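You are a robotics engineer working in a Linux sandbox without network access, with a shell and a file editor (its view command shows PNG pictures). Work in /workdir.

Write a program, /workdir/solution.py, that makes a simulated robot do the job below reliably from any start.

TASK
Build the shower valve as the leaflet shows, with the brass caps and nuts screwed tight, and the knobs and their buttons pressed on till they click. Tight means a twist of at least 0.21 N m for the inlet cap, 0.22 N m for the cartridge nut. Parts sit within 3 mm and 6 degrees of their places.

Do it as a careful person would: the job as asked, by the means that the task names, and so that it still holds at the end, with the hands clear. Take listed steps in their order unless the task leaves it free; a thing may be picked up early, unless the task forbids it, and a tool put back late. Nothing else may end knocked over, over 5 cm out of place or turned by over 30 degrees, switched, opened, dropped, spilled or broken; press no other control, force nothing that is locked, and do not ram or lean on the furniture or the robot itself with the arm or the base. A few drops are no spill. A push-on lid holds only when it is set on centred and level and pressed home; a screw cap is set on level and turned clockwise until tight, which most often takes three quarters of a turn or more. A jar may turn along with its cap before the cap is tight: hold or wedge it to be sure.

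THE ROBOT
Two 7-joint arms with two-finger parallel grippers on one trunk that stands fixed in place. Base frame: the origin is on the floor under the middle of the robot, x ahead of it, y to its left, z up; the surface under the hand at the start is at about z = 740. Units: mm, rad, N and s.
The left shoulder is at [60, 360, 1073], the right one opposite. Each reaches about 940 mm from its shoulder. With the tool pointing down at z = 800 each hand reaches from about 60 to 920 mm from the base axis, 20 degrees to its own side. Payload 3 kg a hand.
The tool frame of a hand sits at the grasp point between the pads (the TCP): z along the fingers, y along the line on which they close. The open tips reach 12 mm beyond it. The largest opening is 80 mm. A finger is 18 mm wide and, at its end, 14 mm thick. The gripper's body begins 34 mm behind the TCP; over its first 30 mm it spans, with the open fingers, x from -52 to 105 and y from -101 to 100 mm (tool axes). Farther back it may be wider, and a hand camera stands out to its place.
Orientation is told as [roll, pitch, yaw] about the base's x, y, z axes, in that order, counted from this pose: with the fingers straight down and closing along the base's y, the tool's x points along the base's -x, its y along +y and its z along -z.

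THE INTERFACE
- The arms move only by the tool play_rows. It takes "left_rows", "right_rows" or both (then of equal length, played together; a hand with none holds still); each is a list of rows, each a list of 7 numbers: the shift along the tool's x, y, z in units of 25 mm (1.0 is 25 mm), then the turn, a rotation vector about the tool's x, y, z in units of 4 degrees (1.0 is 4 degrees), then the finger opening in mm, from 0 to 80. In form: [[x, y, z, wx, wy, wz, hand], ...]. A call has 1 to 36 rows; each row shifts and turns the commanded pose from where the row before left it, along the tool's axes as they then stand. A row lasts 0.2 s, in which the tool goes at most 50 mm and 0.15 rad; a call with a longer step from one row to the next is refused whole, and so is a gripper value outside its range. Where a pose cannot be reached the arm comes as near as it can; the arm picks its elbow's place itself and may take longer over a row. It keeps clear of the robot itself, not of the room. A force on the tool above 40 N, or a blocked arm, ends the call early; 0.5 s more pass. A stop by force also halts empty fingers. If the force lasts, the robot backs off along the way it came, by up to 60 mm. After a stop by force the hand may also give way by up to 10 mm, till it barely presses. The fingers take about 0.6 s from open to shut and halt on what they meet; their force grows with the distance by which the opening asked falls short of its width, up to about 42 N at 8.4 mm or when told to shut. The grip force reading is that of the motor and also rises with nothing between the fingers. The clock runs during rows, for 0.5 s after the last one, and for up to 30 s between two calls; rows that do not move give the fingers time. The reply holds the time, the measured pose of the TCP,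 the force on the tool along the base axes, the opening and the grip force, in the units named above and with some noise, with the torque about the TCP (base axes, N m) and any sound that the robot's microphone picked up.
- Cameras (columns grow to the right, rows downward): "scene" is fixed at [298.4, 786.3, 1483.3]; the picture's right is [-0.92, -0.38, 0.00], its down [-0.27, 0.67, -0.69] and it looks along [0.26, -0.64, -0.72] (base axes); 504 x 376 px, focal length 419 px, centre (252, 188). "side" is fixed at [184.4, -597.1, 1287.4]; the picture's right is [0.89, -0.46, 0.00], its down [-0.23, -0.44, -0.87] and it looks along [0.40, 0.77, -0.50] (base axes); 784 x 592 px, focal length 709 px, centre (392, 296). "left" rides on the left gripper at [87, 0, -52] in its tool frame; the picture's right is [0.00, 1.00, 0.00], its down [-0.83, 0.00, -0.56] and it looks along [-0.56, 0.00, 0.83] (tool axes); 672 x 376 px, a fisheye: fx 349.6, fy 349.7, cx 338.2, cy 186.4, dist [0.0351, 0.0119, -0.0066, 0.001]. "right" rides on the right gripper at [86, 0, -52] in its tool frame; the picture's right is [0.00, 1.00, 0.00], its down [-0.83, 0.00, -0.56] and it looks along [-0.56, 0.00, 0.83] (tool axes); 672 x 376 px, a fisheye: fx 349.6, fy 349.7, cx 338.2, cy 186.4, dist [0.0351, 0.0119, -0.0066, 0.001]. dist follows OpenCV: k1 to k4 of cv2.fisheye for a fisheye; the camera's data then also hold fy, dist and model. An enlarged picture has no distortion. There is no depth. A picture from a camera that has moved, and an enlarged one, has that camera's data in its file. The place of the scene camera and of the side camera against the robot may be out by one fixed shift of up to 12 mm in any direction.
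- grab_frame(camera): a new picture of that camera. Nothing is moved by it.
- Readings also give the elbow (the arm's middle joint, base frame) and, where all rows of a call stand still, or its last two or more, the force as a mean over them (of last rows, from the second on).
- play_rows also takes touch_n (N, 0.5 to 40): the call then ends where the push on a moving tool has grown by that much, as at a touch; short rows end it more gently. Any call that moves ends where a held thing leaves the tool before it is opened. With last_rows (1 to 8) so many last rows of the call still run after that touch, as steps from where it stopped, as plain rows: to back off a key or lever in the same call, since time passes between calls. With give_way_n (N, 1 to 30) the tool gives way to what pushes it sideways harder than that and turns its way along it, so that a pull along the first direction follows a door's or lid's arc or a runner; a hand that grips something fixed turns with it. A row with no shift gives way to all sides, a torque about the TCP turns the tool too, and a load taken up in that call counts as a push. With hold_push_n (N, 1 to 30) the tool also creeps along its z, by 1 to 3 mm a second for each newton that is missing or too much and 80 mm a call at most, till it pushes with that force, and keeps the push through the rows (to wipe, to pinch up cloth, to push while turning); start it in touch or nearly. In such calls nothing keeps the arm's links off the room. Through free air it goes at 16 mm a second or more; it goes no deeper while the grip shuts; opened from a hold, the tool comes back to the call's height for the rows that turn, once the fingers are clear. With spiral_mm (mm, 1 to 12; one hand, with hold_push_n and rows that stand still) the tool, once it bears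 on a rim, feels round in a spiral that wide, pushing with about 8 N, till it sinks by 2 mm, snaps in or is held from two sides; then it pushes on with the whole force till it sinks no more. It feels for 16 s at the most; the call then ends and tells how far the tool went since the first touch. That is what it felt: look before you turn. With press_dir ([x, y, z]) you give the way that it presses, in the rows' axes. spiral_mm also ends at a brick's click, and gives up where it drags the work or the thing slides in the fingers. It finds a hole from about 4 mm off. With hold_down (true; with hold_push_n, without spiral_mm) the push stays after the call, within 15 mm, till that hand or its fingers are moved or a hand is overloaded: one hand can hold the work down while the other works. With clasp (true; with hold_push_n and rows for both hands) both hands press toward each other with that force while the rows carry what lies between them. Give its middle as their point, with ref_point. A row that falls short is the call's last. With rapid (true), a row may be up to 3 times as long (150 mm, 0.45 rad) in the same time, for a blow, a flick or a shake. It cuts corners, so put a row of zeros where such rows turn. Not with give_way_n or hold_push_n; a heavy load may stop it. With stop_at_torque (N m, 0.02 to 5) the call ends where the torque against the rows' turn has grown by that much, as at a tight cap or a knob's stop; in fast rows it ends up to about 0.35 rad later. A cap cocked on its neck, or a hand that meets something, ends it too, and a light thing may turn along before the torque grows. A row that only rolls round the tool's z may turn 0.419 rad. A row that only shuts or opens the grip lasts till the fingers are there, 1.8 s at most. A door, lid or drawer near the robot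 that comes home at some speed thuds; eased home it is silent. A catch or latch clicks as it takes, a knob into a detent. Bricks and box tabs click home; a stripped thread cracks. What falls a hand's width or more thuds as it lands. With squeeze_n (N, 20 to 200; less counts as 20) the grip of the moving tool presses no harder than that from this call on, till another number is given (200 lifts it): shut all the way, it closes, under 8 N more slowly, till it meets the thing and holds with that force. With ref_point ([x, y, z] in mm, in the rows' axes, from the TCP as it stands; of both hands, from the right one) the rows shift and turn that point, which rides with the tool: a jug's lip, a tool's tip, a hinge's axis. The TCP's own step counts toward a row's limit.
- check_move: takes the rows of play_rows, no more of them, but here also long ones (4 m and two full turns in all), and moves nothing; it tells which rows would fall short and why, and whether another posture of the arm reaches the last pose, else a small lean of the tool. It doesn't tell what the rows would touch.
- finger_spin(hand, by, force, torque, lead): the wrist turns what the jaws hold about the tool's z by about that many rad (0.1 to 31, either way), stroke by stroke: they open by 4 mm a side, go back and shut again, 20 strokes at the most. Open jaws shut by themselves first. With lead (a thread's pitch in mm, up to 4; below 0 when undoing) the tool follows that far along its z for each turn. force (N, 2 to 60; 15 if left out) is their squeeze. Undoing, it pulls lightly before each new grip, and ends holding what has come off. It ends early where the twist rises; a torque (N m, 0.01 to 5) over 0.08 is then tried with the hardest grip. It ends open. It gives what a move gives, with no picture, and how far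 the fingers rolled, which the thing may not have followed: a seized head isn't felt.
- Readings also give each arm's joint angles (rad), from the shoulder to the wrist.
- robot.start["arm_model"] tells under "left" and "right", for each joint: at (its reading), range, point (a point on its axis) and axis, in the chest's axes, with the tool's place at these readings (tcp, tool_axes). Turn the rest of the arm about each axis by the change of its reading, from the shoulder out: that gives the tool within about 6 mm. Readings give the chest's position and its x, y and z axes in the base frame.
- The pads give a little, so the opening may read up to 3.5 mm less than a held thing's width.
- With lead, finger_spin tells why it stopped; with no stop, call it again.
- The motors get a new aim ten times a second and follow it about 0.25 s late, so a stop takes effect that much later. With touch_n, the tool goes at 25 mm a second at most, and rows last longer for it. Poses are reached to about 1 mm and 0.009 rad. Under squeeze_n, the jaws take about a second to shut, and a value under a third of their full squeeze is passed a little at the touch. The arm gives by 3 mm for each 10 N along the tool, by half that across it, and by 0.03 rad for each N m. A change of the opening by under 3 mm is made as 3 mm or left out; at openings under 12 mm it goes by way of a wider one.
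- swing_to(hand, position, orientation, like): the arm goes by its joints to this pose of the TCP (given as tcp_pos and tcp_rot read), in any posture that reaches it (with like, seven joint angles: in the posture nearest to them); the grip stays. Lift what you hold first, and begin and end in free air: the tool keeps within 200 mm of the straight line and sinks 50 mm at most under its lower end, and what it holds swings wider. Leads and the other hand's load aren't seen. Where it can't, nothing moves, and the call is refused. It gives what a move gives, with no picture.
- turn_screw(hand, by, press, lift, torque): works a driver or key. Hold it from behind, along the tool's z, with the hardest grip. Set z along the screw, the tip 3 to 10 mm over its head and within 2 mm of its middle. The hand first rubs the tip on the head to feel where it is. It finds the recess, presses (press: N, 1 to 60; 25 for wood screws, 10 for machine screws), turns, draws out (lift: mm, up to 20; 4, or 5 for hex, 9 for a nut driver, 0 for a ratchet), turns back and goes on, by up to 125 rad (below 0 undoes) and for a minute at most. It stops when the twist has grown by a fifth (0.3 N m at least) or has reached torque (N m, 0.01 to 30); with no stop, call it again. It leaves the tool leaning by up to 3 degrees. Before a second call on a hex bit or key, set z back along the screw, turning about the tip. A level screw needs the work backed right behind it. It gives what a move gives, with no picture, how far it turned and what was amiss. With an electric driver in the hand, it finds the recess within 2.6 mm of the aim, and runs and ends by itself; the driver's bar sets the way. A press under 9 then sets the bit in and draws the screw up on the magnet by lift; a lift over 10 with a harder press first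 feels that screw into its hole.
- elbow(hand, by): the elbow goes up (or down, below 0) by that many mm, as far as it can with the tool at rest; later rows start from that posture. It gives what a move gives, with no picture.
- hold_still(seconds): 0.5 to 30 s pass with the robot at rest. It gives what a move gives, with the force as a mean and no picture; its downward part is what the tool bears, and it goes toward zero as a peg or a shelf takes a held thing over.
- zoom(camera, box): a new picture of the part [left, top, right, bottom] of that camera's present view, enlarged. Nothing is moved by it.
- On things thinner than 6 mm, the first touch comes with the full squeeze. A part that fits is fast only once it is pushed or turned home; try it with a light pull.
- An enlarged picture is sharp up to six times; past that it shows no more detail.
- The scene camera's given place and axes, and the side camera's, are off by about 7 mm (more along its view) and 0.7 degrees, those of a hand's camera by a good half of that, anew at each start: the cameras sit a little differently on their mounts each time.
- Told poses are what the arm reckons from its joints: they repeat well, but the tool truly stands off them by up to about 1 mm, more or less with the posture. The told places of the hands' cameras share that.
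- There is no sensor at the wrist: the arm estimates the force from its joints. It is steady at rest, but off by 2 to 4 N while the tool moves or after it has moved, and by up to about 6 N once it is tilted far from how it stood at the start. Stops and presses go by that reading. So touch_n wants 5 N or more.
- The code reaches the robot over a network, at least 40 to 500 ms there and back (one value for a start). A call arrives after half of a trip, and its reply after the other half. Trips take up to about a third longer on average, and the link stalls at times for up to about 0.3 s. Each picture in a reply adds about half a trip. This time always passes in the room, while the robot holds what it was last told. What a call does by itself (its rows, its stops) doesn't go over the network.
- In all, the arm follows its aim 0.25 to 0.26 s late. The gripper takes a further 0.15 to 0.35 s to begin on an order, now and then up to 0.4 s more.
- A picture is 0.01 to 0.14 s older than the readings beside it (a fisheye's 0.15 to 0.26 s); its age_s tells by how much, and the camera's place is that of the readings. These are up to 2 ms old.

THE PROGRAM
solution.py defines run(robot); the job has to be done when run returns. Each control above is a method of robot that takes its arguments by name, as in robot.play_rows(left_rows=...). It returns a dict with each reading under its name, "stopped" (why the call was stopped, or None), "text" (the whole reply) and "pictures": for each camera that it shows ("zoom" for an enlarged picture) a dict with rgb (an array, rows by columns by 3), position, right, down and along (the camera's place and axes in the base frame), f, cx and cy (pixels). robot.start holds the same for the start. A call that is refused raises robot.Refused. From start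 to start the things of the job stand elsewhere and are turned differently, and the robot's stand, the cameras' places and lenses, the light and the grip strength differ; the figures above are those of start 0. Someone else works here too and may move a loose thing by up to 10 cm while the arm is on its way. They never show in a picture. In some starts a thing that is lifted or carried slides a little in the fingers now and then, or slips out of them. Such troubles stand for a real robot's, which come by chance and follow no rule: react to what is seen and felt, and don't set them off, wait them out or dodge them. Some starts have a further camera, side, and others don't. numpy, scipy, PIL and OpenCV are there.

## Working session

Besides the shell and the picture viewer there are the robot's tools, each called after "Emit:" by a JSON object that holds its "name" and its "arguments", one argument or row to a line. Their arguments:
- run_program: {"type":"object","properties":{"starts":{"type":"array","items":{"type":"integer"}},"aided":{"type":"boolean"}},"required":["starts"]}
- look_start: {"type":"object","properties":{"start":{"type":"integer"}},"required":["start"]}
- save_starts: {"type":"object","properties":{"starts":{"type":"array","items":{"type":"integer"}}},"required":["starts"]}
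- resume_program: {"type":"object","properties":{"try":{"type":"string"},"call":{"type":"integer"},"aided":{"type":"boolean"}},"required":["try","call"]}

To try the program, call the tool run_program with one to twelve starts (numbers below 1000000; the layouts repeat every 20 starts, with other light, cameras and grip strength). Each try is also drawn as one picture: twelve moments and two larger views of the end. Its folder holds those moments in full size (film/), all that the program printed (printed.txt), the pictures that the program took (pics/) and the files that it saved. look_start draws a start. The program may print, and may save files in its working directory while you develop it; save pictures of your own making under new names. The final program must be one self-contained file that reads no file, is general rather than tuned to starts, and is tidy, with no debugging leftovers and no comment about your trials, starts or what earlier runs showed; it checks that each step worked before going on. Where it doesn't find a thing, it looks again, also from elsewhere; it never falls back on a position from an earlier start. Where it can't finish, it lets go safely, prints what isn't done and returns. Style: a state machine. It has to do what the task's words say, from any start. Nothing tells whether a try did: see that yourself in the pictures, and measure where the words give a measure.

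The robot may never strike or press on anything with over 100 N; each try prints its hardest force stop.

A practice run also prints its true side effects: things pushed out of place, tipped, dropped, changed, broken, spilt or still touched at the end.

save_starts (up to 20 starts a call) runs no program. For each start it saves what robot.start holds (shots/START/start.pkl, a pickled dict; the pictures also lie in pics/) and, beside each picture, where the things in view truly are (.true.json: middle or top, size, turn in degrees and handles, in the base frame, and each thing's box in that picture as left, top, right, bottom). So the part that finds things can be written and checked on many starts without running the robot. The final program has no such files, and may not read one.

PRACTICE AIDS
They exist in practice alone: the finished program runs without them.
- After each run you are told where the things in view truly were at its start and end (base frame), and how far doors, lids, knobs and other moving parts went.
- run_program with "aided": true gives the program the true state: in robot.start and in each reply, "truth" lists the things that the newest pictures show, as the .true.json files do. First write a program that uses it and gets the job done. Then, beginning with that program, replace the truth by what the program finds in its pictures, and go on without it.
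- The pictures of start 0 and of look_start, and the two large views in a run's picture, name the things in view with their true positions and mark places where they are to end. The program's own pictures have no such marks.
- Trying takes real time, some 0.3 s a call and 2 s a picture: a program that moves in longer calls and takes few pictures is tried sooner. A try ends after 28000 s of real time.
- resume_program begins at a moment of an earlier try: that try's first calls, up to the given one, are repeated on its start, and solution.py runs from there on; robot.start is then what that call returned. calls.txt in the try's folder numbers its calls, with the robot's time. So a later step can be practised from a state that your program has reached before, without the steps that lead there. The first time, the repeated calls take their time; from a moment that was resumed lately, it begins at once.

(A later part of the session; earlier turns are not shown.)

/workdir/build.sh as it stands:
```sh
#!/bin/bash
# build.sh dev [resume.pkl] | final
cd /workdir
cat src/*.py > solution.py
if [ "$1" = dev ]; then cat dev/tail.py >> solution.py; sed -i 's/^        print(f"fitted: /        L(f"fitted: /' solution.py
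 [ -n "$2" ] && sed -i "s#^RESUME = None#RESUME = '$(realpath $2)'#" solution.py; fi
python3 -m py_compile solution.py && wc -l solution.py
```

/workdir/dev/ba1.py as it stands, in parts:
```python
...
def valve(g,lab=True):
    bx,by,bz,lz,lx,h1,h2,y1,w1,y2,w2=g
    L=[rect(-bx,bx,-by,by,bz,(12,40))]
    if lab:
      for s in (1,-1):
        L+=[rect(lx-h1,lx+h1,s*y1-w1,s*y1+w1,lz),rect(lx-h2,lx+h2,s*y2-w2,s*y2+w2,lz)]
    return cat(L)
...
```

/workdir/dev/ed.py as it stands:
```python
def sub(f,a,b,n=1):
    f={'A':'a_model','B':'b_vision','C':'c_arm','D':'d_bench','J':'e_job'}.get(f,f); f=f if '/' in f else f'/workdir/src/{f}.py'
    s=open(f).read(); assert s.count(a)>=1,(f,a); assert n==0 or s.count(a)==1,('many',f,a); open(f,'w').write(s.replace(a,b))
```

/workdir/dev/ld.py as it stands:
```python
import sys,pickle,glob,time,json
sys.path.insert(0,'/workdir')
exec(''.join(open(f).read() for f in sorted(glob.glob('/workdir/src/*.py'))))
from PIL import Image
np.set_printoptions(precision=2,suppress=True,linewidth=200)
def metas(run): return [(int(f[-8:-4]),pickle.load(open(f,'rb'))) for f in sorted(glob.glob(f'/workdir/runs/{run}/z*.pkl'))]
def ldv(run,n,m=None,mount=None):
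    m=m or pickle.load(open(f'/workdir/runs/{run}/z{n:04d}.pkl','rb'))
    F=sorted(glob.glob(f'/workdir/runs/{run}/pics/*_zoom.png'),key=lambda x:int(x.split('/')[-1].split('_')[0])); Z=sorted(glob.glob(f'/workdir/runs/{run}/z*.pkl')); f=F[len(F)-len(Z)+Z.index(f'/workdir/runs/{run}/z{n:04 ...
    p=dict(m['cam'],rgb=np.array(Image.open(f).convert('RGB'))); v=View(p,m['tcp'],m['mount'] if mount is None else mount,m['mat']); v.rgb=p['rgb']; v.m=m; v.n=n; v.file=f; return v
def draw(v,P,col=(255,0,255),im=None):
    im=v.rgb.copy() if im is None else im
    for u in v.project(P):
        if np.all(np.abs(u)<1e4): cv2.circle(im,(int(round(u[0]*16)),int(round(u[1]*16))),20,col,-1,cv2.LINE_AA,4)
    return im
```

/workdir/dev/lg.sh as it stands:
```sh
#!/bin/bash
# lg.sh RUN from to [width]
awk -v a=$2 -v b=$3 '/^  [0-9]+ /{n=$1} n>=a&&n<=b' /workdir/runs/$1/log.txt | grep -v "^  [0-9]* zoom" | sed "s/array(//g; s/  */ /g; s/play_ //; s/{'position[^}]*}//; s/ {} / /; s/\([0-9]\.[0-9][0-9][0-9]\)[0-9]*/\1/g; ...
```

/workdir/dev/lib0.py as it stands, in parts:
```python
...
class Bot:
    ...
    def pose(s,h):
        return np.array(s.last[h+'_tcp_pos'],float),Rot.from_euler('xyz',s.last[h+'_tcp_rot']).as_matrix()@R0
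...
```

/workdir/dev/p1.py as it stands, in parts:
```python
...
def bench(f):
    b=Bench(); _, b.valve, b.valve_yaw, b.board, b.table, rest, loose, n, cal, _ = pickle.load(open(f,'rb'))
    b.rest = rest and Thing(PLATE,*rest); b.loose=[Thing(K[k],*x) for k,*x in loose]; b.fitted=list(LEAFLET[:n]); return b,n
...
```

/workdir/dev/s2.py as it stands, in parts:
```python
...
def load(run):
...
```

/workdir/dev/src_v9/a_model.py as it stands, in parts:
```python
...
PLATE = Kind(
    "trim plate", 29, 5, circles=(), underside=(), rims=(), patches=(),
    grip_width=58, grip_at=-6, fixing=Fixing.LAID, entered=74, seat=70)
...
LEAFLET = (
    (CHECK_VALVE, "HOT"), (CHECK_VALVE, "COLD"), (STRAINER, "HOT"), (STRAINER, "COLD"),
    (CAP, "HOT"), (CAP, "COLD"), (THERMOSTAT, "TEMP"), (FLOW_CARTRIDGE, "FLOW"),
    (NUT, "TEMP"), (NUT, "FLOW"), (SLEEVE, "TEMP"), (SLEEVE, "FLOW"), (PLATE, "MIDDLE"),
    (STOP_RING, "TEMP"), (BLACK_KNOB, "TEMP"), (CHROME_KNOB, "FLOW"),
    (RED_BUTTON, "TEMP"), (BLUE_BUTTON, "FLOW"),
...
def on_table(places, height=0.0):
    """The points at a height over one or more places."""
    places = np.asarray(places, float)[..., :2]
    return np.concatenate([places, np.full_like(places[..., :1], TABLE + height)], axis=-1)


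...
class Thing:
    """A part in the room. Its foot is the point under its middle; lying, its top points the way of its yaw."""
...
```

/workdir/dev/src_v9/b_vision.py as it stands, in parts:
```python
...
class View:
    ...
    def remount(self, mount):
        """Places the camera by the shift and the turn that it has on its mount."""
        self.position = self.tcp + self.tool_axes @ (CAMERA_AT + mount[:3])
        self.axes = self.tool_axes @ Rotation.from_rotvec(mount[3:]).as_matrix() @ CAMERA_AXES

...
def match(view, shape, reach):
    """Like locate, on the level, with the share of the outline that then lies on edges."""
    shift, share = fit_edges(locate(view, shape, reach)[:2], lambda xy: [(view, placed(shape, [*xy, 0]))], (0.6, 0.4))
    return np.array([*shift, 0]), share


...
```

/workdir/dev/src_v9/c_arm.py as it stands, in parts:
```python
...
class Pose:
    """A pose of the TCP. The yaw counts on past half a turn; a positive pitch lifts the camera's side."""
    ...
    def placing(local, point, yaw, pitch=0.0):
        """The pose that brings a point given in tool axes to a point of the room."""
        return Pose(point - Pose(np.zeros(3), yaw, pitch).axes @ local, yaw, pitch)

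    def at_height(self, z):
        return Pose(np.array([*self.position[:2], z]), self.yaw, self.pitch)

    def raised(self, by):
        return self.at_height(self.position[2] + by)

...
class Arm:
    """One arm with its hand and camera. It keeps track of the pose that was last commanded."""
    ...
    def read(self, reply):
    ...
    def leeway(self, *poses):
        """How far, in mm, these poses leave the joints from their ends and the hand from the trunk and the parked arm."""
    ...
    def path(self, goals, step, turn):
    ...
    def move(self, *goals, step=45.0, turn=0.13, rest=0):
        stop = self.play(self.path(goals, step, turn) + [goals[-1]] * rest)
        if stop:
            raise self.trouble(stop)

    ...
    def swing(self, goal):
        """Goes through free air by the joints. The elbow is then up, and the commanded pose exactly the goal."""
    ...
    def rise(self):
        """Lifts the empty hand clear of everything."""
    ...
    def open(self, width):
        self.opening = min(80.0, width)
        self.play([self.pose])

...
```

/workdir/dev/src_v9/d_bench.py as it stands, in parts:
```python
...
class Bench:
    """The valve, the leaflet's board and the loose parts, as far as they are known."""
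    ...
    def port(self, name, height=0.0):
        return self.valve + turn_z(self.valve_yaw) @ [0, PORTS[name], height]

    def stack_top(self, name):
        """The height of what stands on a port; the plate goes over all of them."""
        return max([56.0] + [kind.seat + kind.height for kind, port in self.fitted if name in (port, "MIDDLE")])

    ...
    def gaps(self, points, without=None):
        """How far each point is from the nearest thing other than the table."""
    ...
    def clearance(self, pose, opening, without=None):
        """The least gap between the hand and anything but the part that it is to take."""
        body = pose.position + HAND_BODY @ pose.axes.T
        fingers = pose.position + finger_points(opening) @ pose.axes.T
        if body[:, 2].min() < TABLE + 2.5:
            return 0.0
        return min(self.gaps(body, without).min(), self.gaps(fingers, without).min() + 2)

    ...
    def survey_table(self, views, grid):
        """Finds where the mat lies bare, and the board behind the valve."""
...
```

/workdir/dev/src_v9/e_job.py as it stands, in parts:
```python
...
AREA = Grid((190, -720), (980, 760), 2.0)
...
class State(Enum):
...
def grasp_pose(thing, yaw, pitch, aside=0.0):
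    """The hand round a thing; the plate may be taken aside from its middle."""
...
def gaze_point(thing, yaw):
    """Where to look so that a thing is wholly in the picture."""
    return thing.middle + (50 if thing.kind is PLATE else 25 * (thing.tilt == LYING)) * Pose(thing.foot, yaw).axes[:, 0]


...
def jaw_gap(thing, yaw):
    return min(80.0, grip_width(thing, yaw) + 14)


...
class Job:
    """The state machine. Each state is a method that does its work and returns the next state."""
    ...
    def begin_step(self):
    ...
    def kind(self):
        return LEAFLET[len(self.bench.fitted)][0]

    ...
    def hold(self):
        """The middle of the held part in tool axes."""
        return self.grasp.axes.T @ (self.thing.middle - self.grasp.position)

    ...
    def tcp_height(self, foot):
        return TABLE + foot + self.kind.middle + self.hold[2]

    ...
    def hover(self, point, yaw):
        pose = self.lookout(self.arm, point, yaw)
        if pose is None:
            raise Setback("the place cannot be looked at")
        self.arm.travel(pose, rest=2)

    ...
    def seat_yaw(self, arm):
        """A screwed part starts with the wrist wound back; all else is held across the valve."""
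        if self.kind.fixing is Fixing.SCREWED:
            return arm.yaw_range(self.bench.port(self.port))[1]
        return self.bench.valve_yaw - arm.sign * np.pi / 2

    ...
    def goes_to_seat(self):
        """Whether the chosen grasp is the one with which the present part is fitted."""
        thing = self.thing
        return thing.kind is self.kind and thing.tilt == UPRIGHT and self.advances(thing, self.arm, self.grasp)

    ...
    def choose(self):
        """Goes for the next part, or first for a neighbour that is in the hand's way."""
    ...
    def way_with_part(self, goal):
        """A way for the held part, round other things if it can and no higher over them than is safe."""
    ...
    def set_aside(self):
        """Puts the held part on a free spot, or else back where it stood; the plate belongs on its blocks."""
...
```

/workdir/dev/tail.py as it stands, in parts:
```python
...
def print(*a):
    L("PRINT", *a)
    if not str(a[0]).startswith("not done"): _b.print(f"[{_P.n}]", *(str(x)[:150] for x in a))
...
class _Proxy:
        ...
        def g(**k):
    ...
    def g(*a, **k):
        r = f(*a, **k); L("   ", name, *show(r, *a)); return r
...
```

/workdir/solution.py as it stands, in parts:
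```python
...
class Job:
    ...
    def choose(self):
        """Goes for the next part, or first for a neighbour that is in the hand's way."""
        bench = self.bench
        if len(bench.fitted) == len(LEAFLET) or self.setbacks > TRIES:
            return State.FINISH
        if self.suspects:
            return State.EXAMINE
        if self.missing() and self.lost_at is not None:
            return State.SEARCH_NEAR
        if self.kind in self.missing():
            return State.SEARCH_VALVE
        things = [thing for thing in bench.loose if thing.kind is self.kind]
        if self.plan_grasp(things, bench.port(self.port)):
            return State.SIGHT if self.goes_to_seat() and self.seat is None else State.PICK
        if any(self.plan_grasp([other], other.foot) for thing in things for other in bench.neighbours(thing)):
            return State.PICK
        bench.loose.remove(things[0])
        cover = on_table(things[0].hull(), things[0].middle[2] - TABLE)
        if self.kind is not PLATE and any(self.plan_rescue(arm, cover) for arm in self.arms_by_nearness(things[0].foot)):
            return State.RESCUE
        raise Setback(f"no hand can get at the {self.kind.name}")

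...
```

View /workdir/dev/o.png

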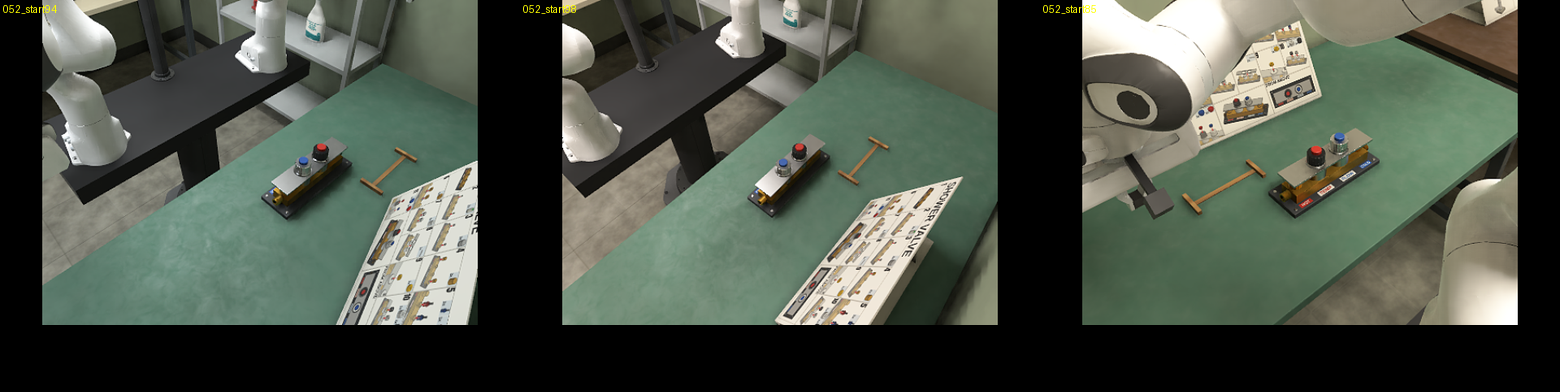

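```bash
cd /workdir/dev; cat > g1.py <<'E'
from p1 import *
Ls={}
for r in sorted(glob.glob('/workdir/runs/04[789]_*')+glob.glob('/workdir/runs/05[02]_*')):
    S=sorted(glob.glob(r+'/s0*.pkl'))
    if S: Ls[int(r.split('start')[1])%20]=(r.split('/')[-1],S[0])
out=[]
for n,(run,s) in sorted(Ls.items()):
    b,_=bench(s); V=[ldv(run,k,m) for k,m in metas(run)[:30] if m['state']=='survey']; cal=pickle.load(open(s,'rb'))
    for v in V: mo,ma=cal[8][v.m['side']=='right']; v.mat=ma; v.remount(mo)
    b.survey_table(V,AREA); P=[t for t in b.loose if t.kind is not PLATE]
    gap=min(np.linalg.norm(a.foot-c.foot)-a.kind.radius-c.kind.radius for a in P for c in P if a is not c)
    bg=min((b.board[0]-t.foot[:2])@b.board[1]-t.kind.radius if abs((b.board[0]-t.foot[:2])@[-b.board[1][1],b.board[1][0]])<220 else 999 for t in P)
    e=Bench(); e.valve=b.valve; vg=min(e.gaps(t.foot[None])[0]-t.kind.radius for t in P); e.rest=b.rest; e.valve=b.valve+[0,5000,0]; pg=min(e.gaps(t.foot[None])[0]-t.kind.radius for t in P)
    print(n,len(b.loose),b.valve[:2].round(),'board',(b.board[0]-b.valve[:2]).round(),'%.2f'%b.board[1][1],'gap %.0f board %.0f valve %.0f rest %.0f'%(gap,bg,vg,pg),'reach %.0f'%max(min(np.hypot(t.foot[0]-60,t.foot[1]-y) for y in (360,-360)) for t in P))
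    out.append((b.valve,b.board,[(t.kind.name,t.foot-b.valve) for t in P]))
pickle.dump(out,open('g1.pkl','wb'))
E
timeout 570 python3 g1.py
```

```text
0 18 [631. 101.] board [262. -14.] 0.11 gap 28 board 71 valve 23 rest 38 reach 809
1 18 [480.  -0.] board [258.  83.] 0.23 gap 24 board 109 valve 2 rest 30 reach 657
2 18 [580.  -0.] board [273. -94.] 0.06 gap 28 board 66 valve 19 rest 59 reach 756
3 18 [530.  -1.] board [260. 142.] -0.12 gap 24 board 289 valve 20 rest 88 reach 573
4 18 [430.  49.] board [233. -34.] -0.01 gap 28 board 24 valve 22 rest 37 reach 615
5 18 [530. 150.] board [280. -24.] -0.06 gap 41 board 118 valve 9 rest 56 reach 695
6 18 [480.  50.] board [274. -76.] 0.03 gap 27 board 122 valve 10 rest 66 reach 656
7 18 [480. 100.] board [257.  92.] 0.03 gap 41 board 30 valve 9 rest 23 reach 665
8 18 [580. -50.] board [272.  18.] -0.01 gap 38 board 49 valve 14 rest 26 reach 792
9 18 [580.  -1.] board [243. -79.] -0.13 gap 23 board 64 valve 27 rest 66 reach 699
10 18 [529.   0.] board [243.  27.] -0.07 gap 30 board 30 valve 13 rest 29 reach 746
11 18 [580. -51.] board [ 221. -107.] -0.02 gap 43 board 53 valve 18 rest 31 reach 705
12 18 [ 480. -100.] board [219. 112.] -0.04 gap 28 board 156 valve 24 rest 29 reach 603
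13 18 [580. 100.] board [258.  62.] 0.05 gap 42 board 131 valve 9 rest 42 reach 695
14 18 [580.   0.] board [255. -82.] 0.26 gap 30 board 66 valve 16 rest 16 reach 741
15 18 [580. 100.] board [280.  43.] -0.09 gap 33 board 40 valve 8 rest 42 reach 786
16 18 [630.  99.] board [242. -51.] -0.00 gap 26 board 53 valve 21 rest 40 reach 817
17 18 [480.  50.] board [251. -34.] 0.05 gap 27 board 81 valve 24 rest 18 reach 629
18 18 [631. -50.] board [ 231. -124.] -0.01 gap 30 board 42 valve 25 rest 21 reach 808
19 18 [530. -50.] board [261.  83.] 0.10 gap 34 board 121 valve -1 rest 109 reach 657
```

```bash
cd /workdir/dev; cat > g2.py <<'E'
"""Planner only, on random layouts."""
from p1 import *
import builtins
class R:
    Refused=KeyError
    start=pickle.load(open(sorted(glob.glob('/workdir/shots/*/start.pkl'))[0],'rb'))
LS=pickle.load(open('g1.pkl','rb')); POOL=np.array([p for l in LS for _,p in l[2]])
def layout(rnd):
    b=Bench(); b.valve=on_table([rnd.choice([430,480,530,580,630]),rnd.choice([-100,-50,0,50,100,150])])
    b.rest=Thing(PLATE,b.valve+[135,200,12]); b.loose=[b.rest]
    while 1:
        a=np.clip(rnd.normal(0.02,0.12),-.27,.27); f=b.valve[:2]+[rnd.uniform(215,282),rnd.uniform(-130,145)]; k=np.array([np.cos(a),np.sin(a)])
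        E=on_table(f+np.linspace(-210,210,43)[:,None]*[-k[1],k[0]])
        if b.gaps(E).min()>14: break
    b.board=(f,k,219.)
    kinds=[k for k,_ in LEAFLET if k is not PLATE]
    for i in rnd.permutation(17):
        k=kinds[i]
        while 1:
            p=b.valve+POOL[rnd.integers(len(POOL))]+[*rnd.normal(0,15,2),0]
            if p[0]-b.valve[0]<-175 or min(np.hypot(p[0]-60,p[1]-y) for y in (360,-360))>820: continue
            if b.gaps(p[None])[0]-k.radius>0 and all(np.linalg.norm(t.foot-p)-t.kind.radius-k.radius>23 for t in b.loose) and (f-p[:2])@b.board[1]-k.radius>22: break
        b.loose.append(Thing(k,p))
    G=np.mgrid[-212:420:28,-700:700:28].reshape(2,-1).T; P=G+b.valve[:2]; room=np.minimum(np.minimum(G[:,0]+212,700-abs(G[:,1])),np.minimum(b.gaps(on_table(P)),980-P[:,0])); b.table=P[room>0],room[room>0]
    return b
def play(self,poses,**o):
    self.pose=self.measured=poses[-1]; self.axes=self.measured_axes=poses[-1].axes
    lw=min(self.leeway(p) for p in poses); LOG.append('SHORT%.0f'%lw) if lw<-8 else None
Arm.play=play; Arm.swing=lambda s,g: play(s,[g])
Arm.reaches=lambda s,*g: s.leeway(g[-1])>=0 and s.leeway(*s.path(g,100.,.45))>-8
def sim(seed):
    global LOG
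    rnd=np.random.default_rng(seed); j=Job(R); b=j.bench=layout(rnd); LOG=[]; st=State.CHOOSE; n=0
    for a in j.arms: a.swing(a.ready)
    while len(b.fitted)<18 and n<60:
        n+=1
        try:
            st=j.choose()
            if st not in (State.SIGHT,State.PICK): LOG.append(f'{st.name} {j.kind.name}'); break
            a=j.arm; t=j.thing; gap=b.clearance(j.grasp,jaw_gap(t,j.grasp.yaw),t)
            if t.kind is PLATE and abs(j.hold[0])>1: LOG.append('plate aside %.0f'%j.hold[0])
            j.hover(gaze_point(t,j.grasp.yaw),j.grasp.yaw); a.move(j.grasp.at_height(a.pose.position[2]),j.grasp.raised(70),j.grasp); b.loose.remove(t); a.width=t.kind.grip_width; j.taken=True
            if j.goes_to_seat():
                seat=b.port(j.port,j.kind.seat); a.move(*j.way_with_part(Pose.placing(j.hold,seat,j.seat_yaw(a)).at_height(j.tcp_height(b.stack_top(j.port)+6)))); a.rise(); b.fitted.append((j.kind,j.port)); j.begin_step()
            else:
                LOG.append('%s%s p%.1f g%.0f'%('' if t.kind is j.kind else 'N:',t.kind.name[:7],j.grasp.pitch,gap)); j.set_aside()
        except Setback as e: LOG.append(f'{e} {j.thing.kind.name} {j.thing.foot}'); break
    return len(b.fitted),LOG,j
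if __name__=='__main__':
  for seed in range(int(sys.argv[1]),int(sys.argv[2])):
    n,log,j=sim(seed); print(seed,n,j.bench.valve[:2],log,flush=True)
E
(OMP_NUM_THREADS=1 timeout 560 python3 g2.py 0 100 > a1.txt 2>&1 & OMP_NUM_THREADS=1 timeout 560 python3 g2.py 100 200 > a2.txt 2>&1; wait); cat a1.txt a2.txt | wc -l; cat a1.txt a2.txt | awk '$2!=18' | cut -c1-250 | head -30; cat a1.txt a2.txt | grep -c SHORT;  cat a1.txt a2.txt | grep -c "plate aside"; head -12 a1.txt | cut -c1-200
```

```text
38
106 12 [530. 150.] ['no hand can get at the trim plate chrome sleeve [426.37 673.96 740.  ]']
113 12 [ 480. -100.] ['no hand can get at the trim plate chrome sleeve [ 347.06 -199.22  740.  ]']
0
5
0 18 [630.  50.] []
1 18 [530.  50.] ['plate aside 50']
2 18 [630. -50.] ['check v p0.0 g19', 'stop ri p-0.3 g15']
3 18 [ 630. -100.] ['chrome  p0.0 g72', 'black k p-0.3 g11', 'blue kn p-0.3 g16']
4 18 [580. 150.] ['check v p0.3 g6', 'blue kn p-0.3 g33']
5 18 [580. 100.] []
6 18 [530.  50.] ['plate aside -50']
7 18 [630.  50.] ['check v p0.3 g26']
8 18 [580. -50.] ['cartrid p-0.3 g14']
9 18 [530. 150.] []
10 18 [580. 150.] ['red kno p-0.6 g15']
11 18 [ 430. -100.] ['blue kn p-0.3 g150']
```

```bash
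cd /workdir/dev; cat > g3.py <<'E'
from p1 import *
rnd=np.random.default_rng(0); R=[]
LS=pickle.load(open('g1.pkl','rb'))
def gap(b,f,k): return b.gaps(on_table(f+np.linspace(-210,210,85)[:,None]*[-k[1],k[0]])).min()
o=[]
for v,(f,k,h),_ in LS:
    b=Bench(); b.valve=v; b.rest=Thing(PLATE,v+[135,200,12]); b.loose=[b.rest]; o.append((round(gap(b,f,k)),*(f-v[:2]).round().tolist(),round(k[1],2),round(np.linalg.norm(f-v[:2]))))
print(sorted(o)[:5])
for i in range(1500):
    b=Bench(); b.valve=on_table([530,0]); b.rest=Thing(PLATE,b.valve+[135,200,12]); b.loose=[b.rest]
    a=np.clip(rnd.normal(0.02,0.11),-.27,.27); f=b.valve[:2]+[rnd.uniform(215,282),rnd.uniform(-130,145)]; k=np.array([np.cos(a),np.sin(a)])
    g=gap(b,f,k); b.board=(f,k,219.)
    R.append([g]+[b.clearance(grasp_pose(b.rest,np.pi/2,0,s),72,b.rest) for s in (0,25,-25,50,-50,70,-70)])
R=np.array(R)
for m in (5,15,25):
    S=R[R[:,0]>m]; print(m,len(S),[(S[:,1:n].max(1)<2.5).mean().round(3) for n in (2,4,6,8)])
E
timeout 500 python3 g3.py
```

```text
[(28, 255.0, -82.0, np.float64(0.26), 268), (36, 258.0, 83.0, np.float64(0.23), 271), (44, 219.0, 112.0, np.float64(-0.04), 246), (50, 221.0, -107.0, np.float64(-0.02), 245), (59, 231.0, -124.0, np.float64(-0.01), 262)]
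5 1491 [np.float64(0.083), np.float64(0.054), np.float64(0.031), np.float64(0.019)]
15 1474 [np.float64(0.075), np.float64(0.046), np.float64(0.024), np.float64(0.013)]
25 1432 [np.float64(0.056), np.float64(0.032), np.float64(0.012), np.float64(0.005)]
```

```bash
cd /workdir/dev; python3 - <<'E'
from ed import sub
sub('J','product([0.0], (0, 25, -25, 50, -50)) if','product([0.0], range(-69, 70, 23)) if')
E
cd ..; ls runs/052_start85/s06*; ./build.sh dev runs/052_start85/s0603.pkl; sed -i 's/range(-69, 70, 23)/[69]/; s/if len(bench.fitted) == len(LEAFLET) or self.setbacks > TRIES/if len(bench.fitted) == 13 or self.setbacks > 3/' solution.py; grep -c "fitted) == 13" solution.py; grep -n "^ *60[2-5]\b" runs/052_start85/calls.txt | cut -c1-120;  dev/lg.sh 052_start85 602 604 100
```

```text
runs/052_start85/s0603.pkl
runs/052_start85/s0624.pkl
runs/052_start85/s0646.pkl
runs/052_start85/s0672.pkl
1876 solution.py
1
602:602 1232.1 s play_rows
603:603 1233.4 s swing_to
604:604 1233.8 s check_move
605:605 1237.2 s play_rows
 602 l n=4 p=[529.8,113.4,915.4] r=[0.0,-0.002,-1.573] F=[-0.8,-0.5,0.0] Tz=-0.02 w=16.3 g=0.1 q=[0.
 603 swing l n=0  p=[529.8,113.0,915.0] r=[0.0,-0.002,-1.573] F=[-1.1,0.1,0.2] Tz=0.0 w=16.3 g=0.1 q
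PRINT fitted: chrome sleeve on FLOW
CHOOSE 12 call 603
 trim plate left [665. 349. 752.] yaw -1.57 pitch 0.00 gap 30 cpu 0.1
SIGHT 12 call 604
```

Emit:
{"name": "resume_program", "arguments": {
  "try": "052_start85",
  "call": 603,
  "aided": true
}}

```text
start 85: the program ran to its end; ended at 1288 s after 29 calls; force stops 0; side effects: none; picture: runs/053_start85/film.png
truly, at the start (base frame, mm): check valve middle [435.0, 124.0, 750.0], turned 13.0 degrees; gauze strainer middle [357.0, 367.0, 747.0], turned 126.0 degrees; check valve middle [374.0, 145.0, 750.0], turned -82.0 degrees; gauze strainer middle [437.0, 205.0, 747.0], turned 171.0 degrees; thermostat cartridge middle [505.0, -307.0, 772.0], turned 120.0 degrees; chrome sleeve middle [603.0, 594.0, 760.0], turned -134.0 degrees; flow cartridge middle [410.0, 410.0, 772.0], turned -122.0 degrees; chrome sleeve middle [502.0, -53.0, 760.0], turned 86.0 degrees; trim plate middle [665.0, 350.0, 754.0], turned -90.0 degrees; stop ring middle [681.0, 182.0, 745.0], turned -44.0 degrees; inlet cap middle [411.0, 304.0, 753.0], turned -171.0 degrees; inlet cap middle [491.0, -189.0, 753.0], turned 142.0 degrees; cartridge nut middle [607.0, 172.0, 748.0], turned 177.0 degrees; black knob middle [497.0, 559.0, 753.0], turned 166.0 degrees; red knob button middle [586.0, -135.0, 748.0], turned -132.0 degrees; cartridge nut middle [666.0, 18.0, 748.0], turned 72.0 degrees
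truly, at the end (base frame, mm): check valve middle [530.0, 248.0, 790.0], turned 88.0 degrees; gauze strainer middle [531.0, 52.0, 799.0], turned 154.0 degrees; check valve middle [531.0, 52.0, 790.0], turned -32.0 degrees; gauze strainer middle [530.0, 248.0, 799.0], turned 96.0 degrees; thermostat cartridge middle [530.0, 186.0, 804.0], turned 122.0 degrees; chrome sleeve middle [530.0, 113.0, 800.0], turned -136.0 degrees; flow cartridge middle [531.0, 114.0, 804.0], turned -109.0 degrees; chrome sleeve middle [530.0, 186.0, 800.0], turned 71.0 degrees; trim plate middle [530.0, 149.0, 813.0], turned -90.0 degrees; stop ring middle [681.0, 182.0, 745.0], turned -44.0 degrees; inlet cap middle [530.0, 248.0, 796.0], turned -140.0 degrees; inlet cap middle [530.0, 52.0, 796.0], turned -127.0 degrees; cartridge nut middle [530.0, 114.0, 794.0], turned 85.0 degrees; black knob middle [497.0, 559.0, 753.0], turned 166.0 degrees; red knob button middle [586.0, -135.0, 748.0], turned -132.0 degrees; cartridge nut middle [530.0, 186.0, 794.0], turned 91.0 degrees
[27] fitted: trim plate on MIDDLE
fitted 13 calls 29 clock 1287.6
```

```bash
cd /workdir; ls runs | tail -3; dev/lg.sh 053_start85 3 29 170; diff <(cat src/*.py) <(cat dev/src_v9/*.py)
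```

```text
052_start94
052_start98
053_start85
 3 r n=1 p=[449.9,-600.2,1049.4] r=[-0.001,-0.003,0.0] F=[-0.6,-0.5,-1.1] Tz=0.08 w=0.0 g=24.3 q=[-0.5,-0.2,-0.0,2.4,-0.0,1.0,-0.6] 
 4 swing r n=0  p=[449.9,-600.2,1049.4] r=[-0.001,-0.003,0.0] F=[-0.7,-0.5,-1.0] Tz=0.08 w=0.0 g=24.1 q=[-0.5,-0.2,-0.0,2.4,-0.0,1.0,-0.6] 
CHOOSE 12 call 4
 5 r n=1 p=[449.9,-600.2,1049.4] r=[-0.001,-0.003,0.0] F=[-0.7,-0.6,-1.1] Tz=0.08 w=0.0 g=25.1 q=[-0.5,-0.2,-0.0,2.4,-0.0,1.0,-0.6] 
 6 swing r n=0  p=[449.9,-600.2,1049.4] r=[-0.001,-0.003,0.0] F=[-0.8,-0.5,-1.1] Tz=0.07 w=0.0 g=24.3 q=[-0.5,-0.2,-0.0,2.4,-0.0,1.0,-0.6] 
 trim plate left [665. 349. 752.] yaw -1.57 pitch 0.00 gap 59 cpu 0.0
SIGHT 12 call 7
 8 l n=8 p=[529.6,163.3,1042.8] r=[0.0,-0.002,-1.573] F=[0.4,0.2,2.1] Tz=0.0 w=79.9 g=0.0 q=[0.4,-0.1,-0.0,2.2,-0.0,1.0,-1.2] 
 10 l n=7 p=[529.4,149.0,952.5] r=[0.0,-0.002,-1.573] F=[-0.2,-0.6,1.3] Tz=0.06 w=79.9 g=0.1 q=[0.4,0.1,-0.0,2.3,0.0,0.8,-1.2] 
 match [ 0.18 -0.97 0. ] 0.848
PICK 12 call 11
 12 l n=11 p=[664.9,357.9,897.2] r=[0.0,-0.002,-1.573] F=[-1.1,-0.7,0.8] Tz=0.11 w=72.2 g=0.0 q=[0.1,0.4,-0.1,2.0,0.1,0.7,-1.6] 
 recognise trim plate ([665.22,349.83,752. ]),np.float64(-0.0),0.0) truth-found ([-0.22,0.17,-0.5 ]),0,-90.0,[752.0,757.0])
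 14 l n=4 p=[664.9,418.6,827.9] r=[0.0,-0.004,-1.573] F=[-0.3,-0.4,2.2] Tz=0.06 w=72.2 g=0.0 q=[0.1,0.5,-0.2,2.0,0.1,0.6,-1.8] 
 15 l n=18 {touch_n: 8.0} p=[664.8,418.7,758.0] r=[0.0,-0.002,-1.573] F=[0.3,-0.1,2.7] Tz=0.11 w=72.2 g=0.0 q=[0.0,0.7,-0.1,2.0,0.2,0.5,-1.8] 
 16 l n=1 {squeeze_n: 200} p=[664.8,418.7,757.9] r=[0.0,-0.002,-1.573] F=[0.6,0.2,2.5] Tz=0.08 w=57.7 g=30.9 q=[0.0,0.7,-0.1,2.0,0.2,0.5,-1.8] 
 held trim plate [57.7 0.6 0.78] truth-exp ([0.35,0.17,0.36]),0,-90.0,[752.0,757.0])
CARRY 12 call 17
 18 l n=19 p=[529.8,217.7,846.9] r=[0.0,0.0,-1.573] F=[-1.0,0.1,0.6] Tz=-0.09 w=57.7 g=31.2 q=[0.4,0.2,-0.1,2.4,0.0,0.5,-1.3] 
 held trim plate [57.7 0.6 0.63] truth-exp ([ 0.35,0.17,-0.5 ]),0,-90.0,[841.0,846.0])
INSERT 12 call 19
 20 l n=18 {touch_n: 8.0} p=[530.1,218.3,816.7] r=[0.0,0.0,-1.573] F=[-0.5,-0.4,2.5] Tz=0.03 w=57.7 g=31.1 q=[0.4,0.3,-0.1,2.4,0.1,0.4,-1.3] row 18 (left hand): TOUCH 
CHECK 12 call 20
 21 l n=1 p=[530.1,218.3,816.7] r=[0.0,0.0,-1.573] F=[-0.4,-0.5,3.1] Tz=0.03 w=67.7 g=0.0 q=[0.4,0.3,-0.1,2.4,0.1,0.4,-1.3] 
 22 l n=2 p=[529.8,218.2,839.5] r=[0.0,0.0,-1.573] F=[0.0,-0.3,1.0] Tz=-0.02 w=67.7 g=0.2 q=[0.4,0.3,-0.1,2.4,0.0,0.5,-1.3] 
 23 l n=2 p=[529.7,149.0,839.7] r=[-0.002,0.002,-1.573] F=[-0.8,0.8,1.2] Tz=0.04 w=67.7 g=0.0 q=[0.5,0.3,-0.0,2.3,0.0,0.5,-1.2] 
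 24 l n=1 p=[529.5,149.1,840.1] r=[0.0,0.0,-1.573] F=[-1.0,0.4,0.8] Tz=-0.01 w=0.0 g=23.7 q=[0.5,0.3,-0.0,2.3,0.0,0.5,-1.2] 
 25 l n=11 {touch_n: 8.0} p=[529.6,148.9,828.3] r=[0.0,0.0,-1.573] F=[-1.2,0.1,1.8] Tz=0.09 w=0.0 g=23.5 q=[0.5,0.3,-0.0,2.3,0.0,0.5,-1.2] row 10 (left hand): TOUCH 
 26 l n=4 p=[529.3,149.2,914.6] r=[0.0,0.0,-1.574] F=[-0.6,-0.7,2.0] Tz=-0.09 w=0.0 g=23.5 q=[0.4,0.1,-0.0,2.3,0.0,0.7,-1.2] 
 27 swing l n=0  p=[529.8,149.0,914.9] r=[0.0,0.0,-1.573] F=[-1.0,-0.1,1.7] Tz=-0.07 w=0.0 g=23.5 q=[0.4,0.1,-0.0,2.3,0.0,0.7,-1.2] 
PRINT fitted: trim plate on MIDDLE
CHOOSE 13 call 27
FINISH 13 call 27
 28 l n=1 p=[529.8,149.1,915.0] r=[0.0,0.0,-1.573] F=[-0.7,-0.2,1.7] Tz=-0.07 w=0.0 g=23.9 q=[0.4,0.1,-0.0,2.3,0.0,0.7,-1.2] 
 29 swing l n=0  p=[450.5,599.4,1050.0] r=[-0.004,-0.002,-0.001] F=[0.3,-0.3,2.4] Tz=0.01 w=0.0 g=23.6 q=[-0.6,-0.2,0.0,2.4,0.0,1.0,-0.6] 
PRINT not done: stop ring on TEMP
PRINT not done: black knob on TEMP
PRINT not done: chrome knob on FLOW
PRINT not done: red knob button on TEMP
PRINT not done: blue knob button on FLOW
1447c1447
<         holds = list(product([0.0], range(-69, 70, 23)) if thing.kind is PLATE else product(LEANS, [0]))
---
>         holds = list(product([0.0], (0, 25, -25, 50, -50)) if thing.kind is PLATE else product(LEANS, [0]))
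```

```bash
cd /workdir; cat dev/x7.py; grep -h "DROP.*trim" runs/*/log.txt | cut -c1-200 | head -20; echo; grep -l "left the tool" runs/*/log.txt | wc -l; python3 - <<'E'
import re,glob,collections
C=collections.Counter(); N=collections.Counter()
for f in sorted(glob.glob('/workdir/runs/*/log.txt')):
    s=open(f).read()
    if 'practice drop' in s: continue
    step=None
    for l in s.split('\n'):
        m=re.match(r'([A-Z_]+) (\d+) call',l)
        if m:
            step=int(m[2])
            if m[1]=='CARRY': N[step]+=1
        if l.startswith('PRINT') and 'left the tool' in l: C[step]+=1
print([(k,C[k],N[k]) for k in sorted(N)])
E
```

```text
def go(job):
    """The whole job, but the hand lets go of parts on the move."""
    import random
    rnd = random.Random(int(sum(_P.job.arm.robot.start["right_tcp_pos"]) * 10) + SEED); count = {}; carry = Job.carry
    def dropping_carry(s):
        n = len(s.bench.fitted)
        if count.get(n, 0) >= REPEAT or n not in STEPS or rnd.random() > SHARE:
            count[n] = count.get(n, 0) + 1; return carry(s)
        count[n] = count.get(n, 0) + 1; a = s.arm
        def dropping(*goals, step, turn, rest):
            poses = a.path(goals, step, turn); N = len(poses)
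            k = max(2, N - 1 - rnd.randint(1, 6)) if rnd.random() < 0.7 else rnd.randint(2, max(2, N - 8))
            if N > 33: a.play(poses[:N - 33]); poses = poses[N - 33:]; k = max(0, k - (N - 33))
            rows = a.rows; w = a.width + 9
            a.rows = lambda p: [r[:6] + [w if i >= k else 0.0] for i, r in enumerate(rows(p))]
            try: a.play((poses + [poses[-1]] * 3)[:k + 3])
            finally: del a.rows
            a.open(w); a.play([a.pose.raised(40)]); a.shut(); at = poses[min(k, len(poses) - 1)]; a.robot.hold_still(seconds=4)
            L("    DROP", f"{s.kind.name[:14]:14} {s.port:4} row {len(poses) - k}/{N} at {((at.position - s.seat) @ turn_z(s.bench.valve_yaw))[:2].round()} foot {at.position[2] - s.tcp_height(0):.0f}")
            s.setbacks = 0; raise Setback("practice drop")
        a.move = dropping
        try: return carry(s)
        finally: del a.move
    whole = Job.search_all; alls = {}
    def all_(s):
        n = len(s.bench.fitted); alls[n] = alls.get(n, 0) + 1
        if alls[n] > 2 and s.kind in s.missing():
            L("    DROP gone"); s.bench.fitted.append((s.kind, s.port)); s.begin_step(); return State.CHOOSE
        return whole(s)
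    Job.carry, Job.search_all = dropping_carry, all_
    global print
    def print(*a): L("PRINT", *a)
    Job.run(job)
SEED, REPEAT, SHARE, STEPS = 1, 1, 0.6, (0, 1, 2, 3, 4, 5, 6, 7, 8, 9, 10, 11, 13, 14, 15, 16, 17)

17
[(0, 0, 77), (1, 1, 32), (2, 2, 34), (3, 1, 34), (4, 1, 32), (5, 2, 36), (6, 1, 33), (7, 1, 34), (8, 2, 31), (9, 4, 31), (10, 2, 33), (11, 1, 30), (12, 0, 29), (13, 0, 28), (14, 0, 29), (15, 0, 28), (16, 0, 28), (17, 0, 28)]
```

```bash
cd /workdir && cat build.sh && wc -l src/*.py && ./build.sh final && python3 -m pyflakes solution.py; awk 'length>120' solution.py | wc -l; wc solution.py
```

```text
#!/bin/bash
# build.sh dev [resume.pkl] | final
cd /workdir
cat src/*.py > solution.py
if [ "$1" = dev ]; then cat dev/tail.py >> solution.py; sed -i 's/^        print(f"fitted: /        L(f"fitted: /' solution.py
 [ -n "$2" ] && sed -i "s#^RESUME = None#RESUME = '$(realpath $2)'#" solution.py; fi
python3 -m py_compile solution.py && wc -l solution.py
  209 src/a_model.py
  353 src/b_vision.py
  301 src/c_arm.py
  229 src/d_bench.py
  699 src/e_job.py
 1791 total
1791 solution.py
15
 1791 10595 90703 solution.py
python3.13: No module named pyflakes
```

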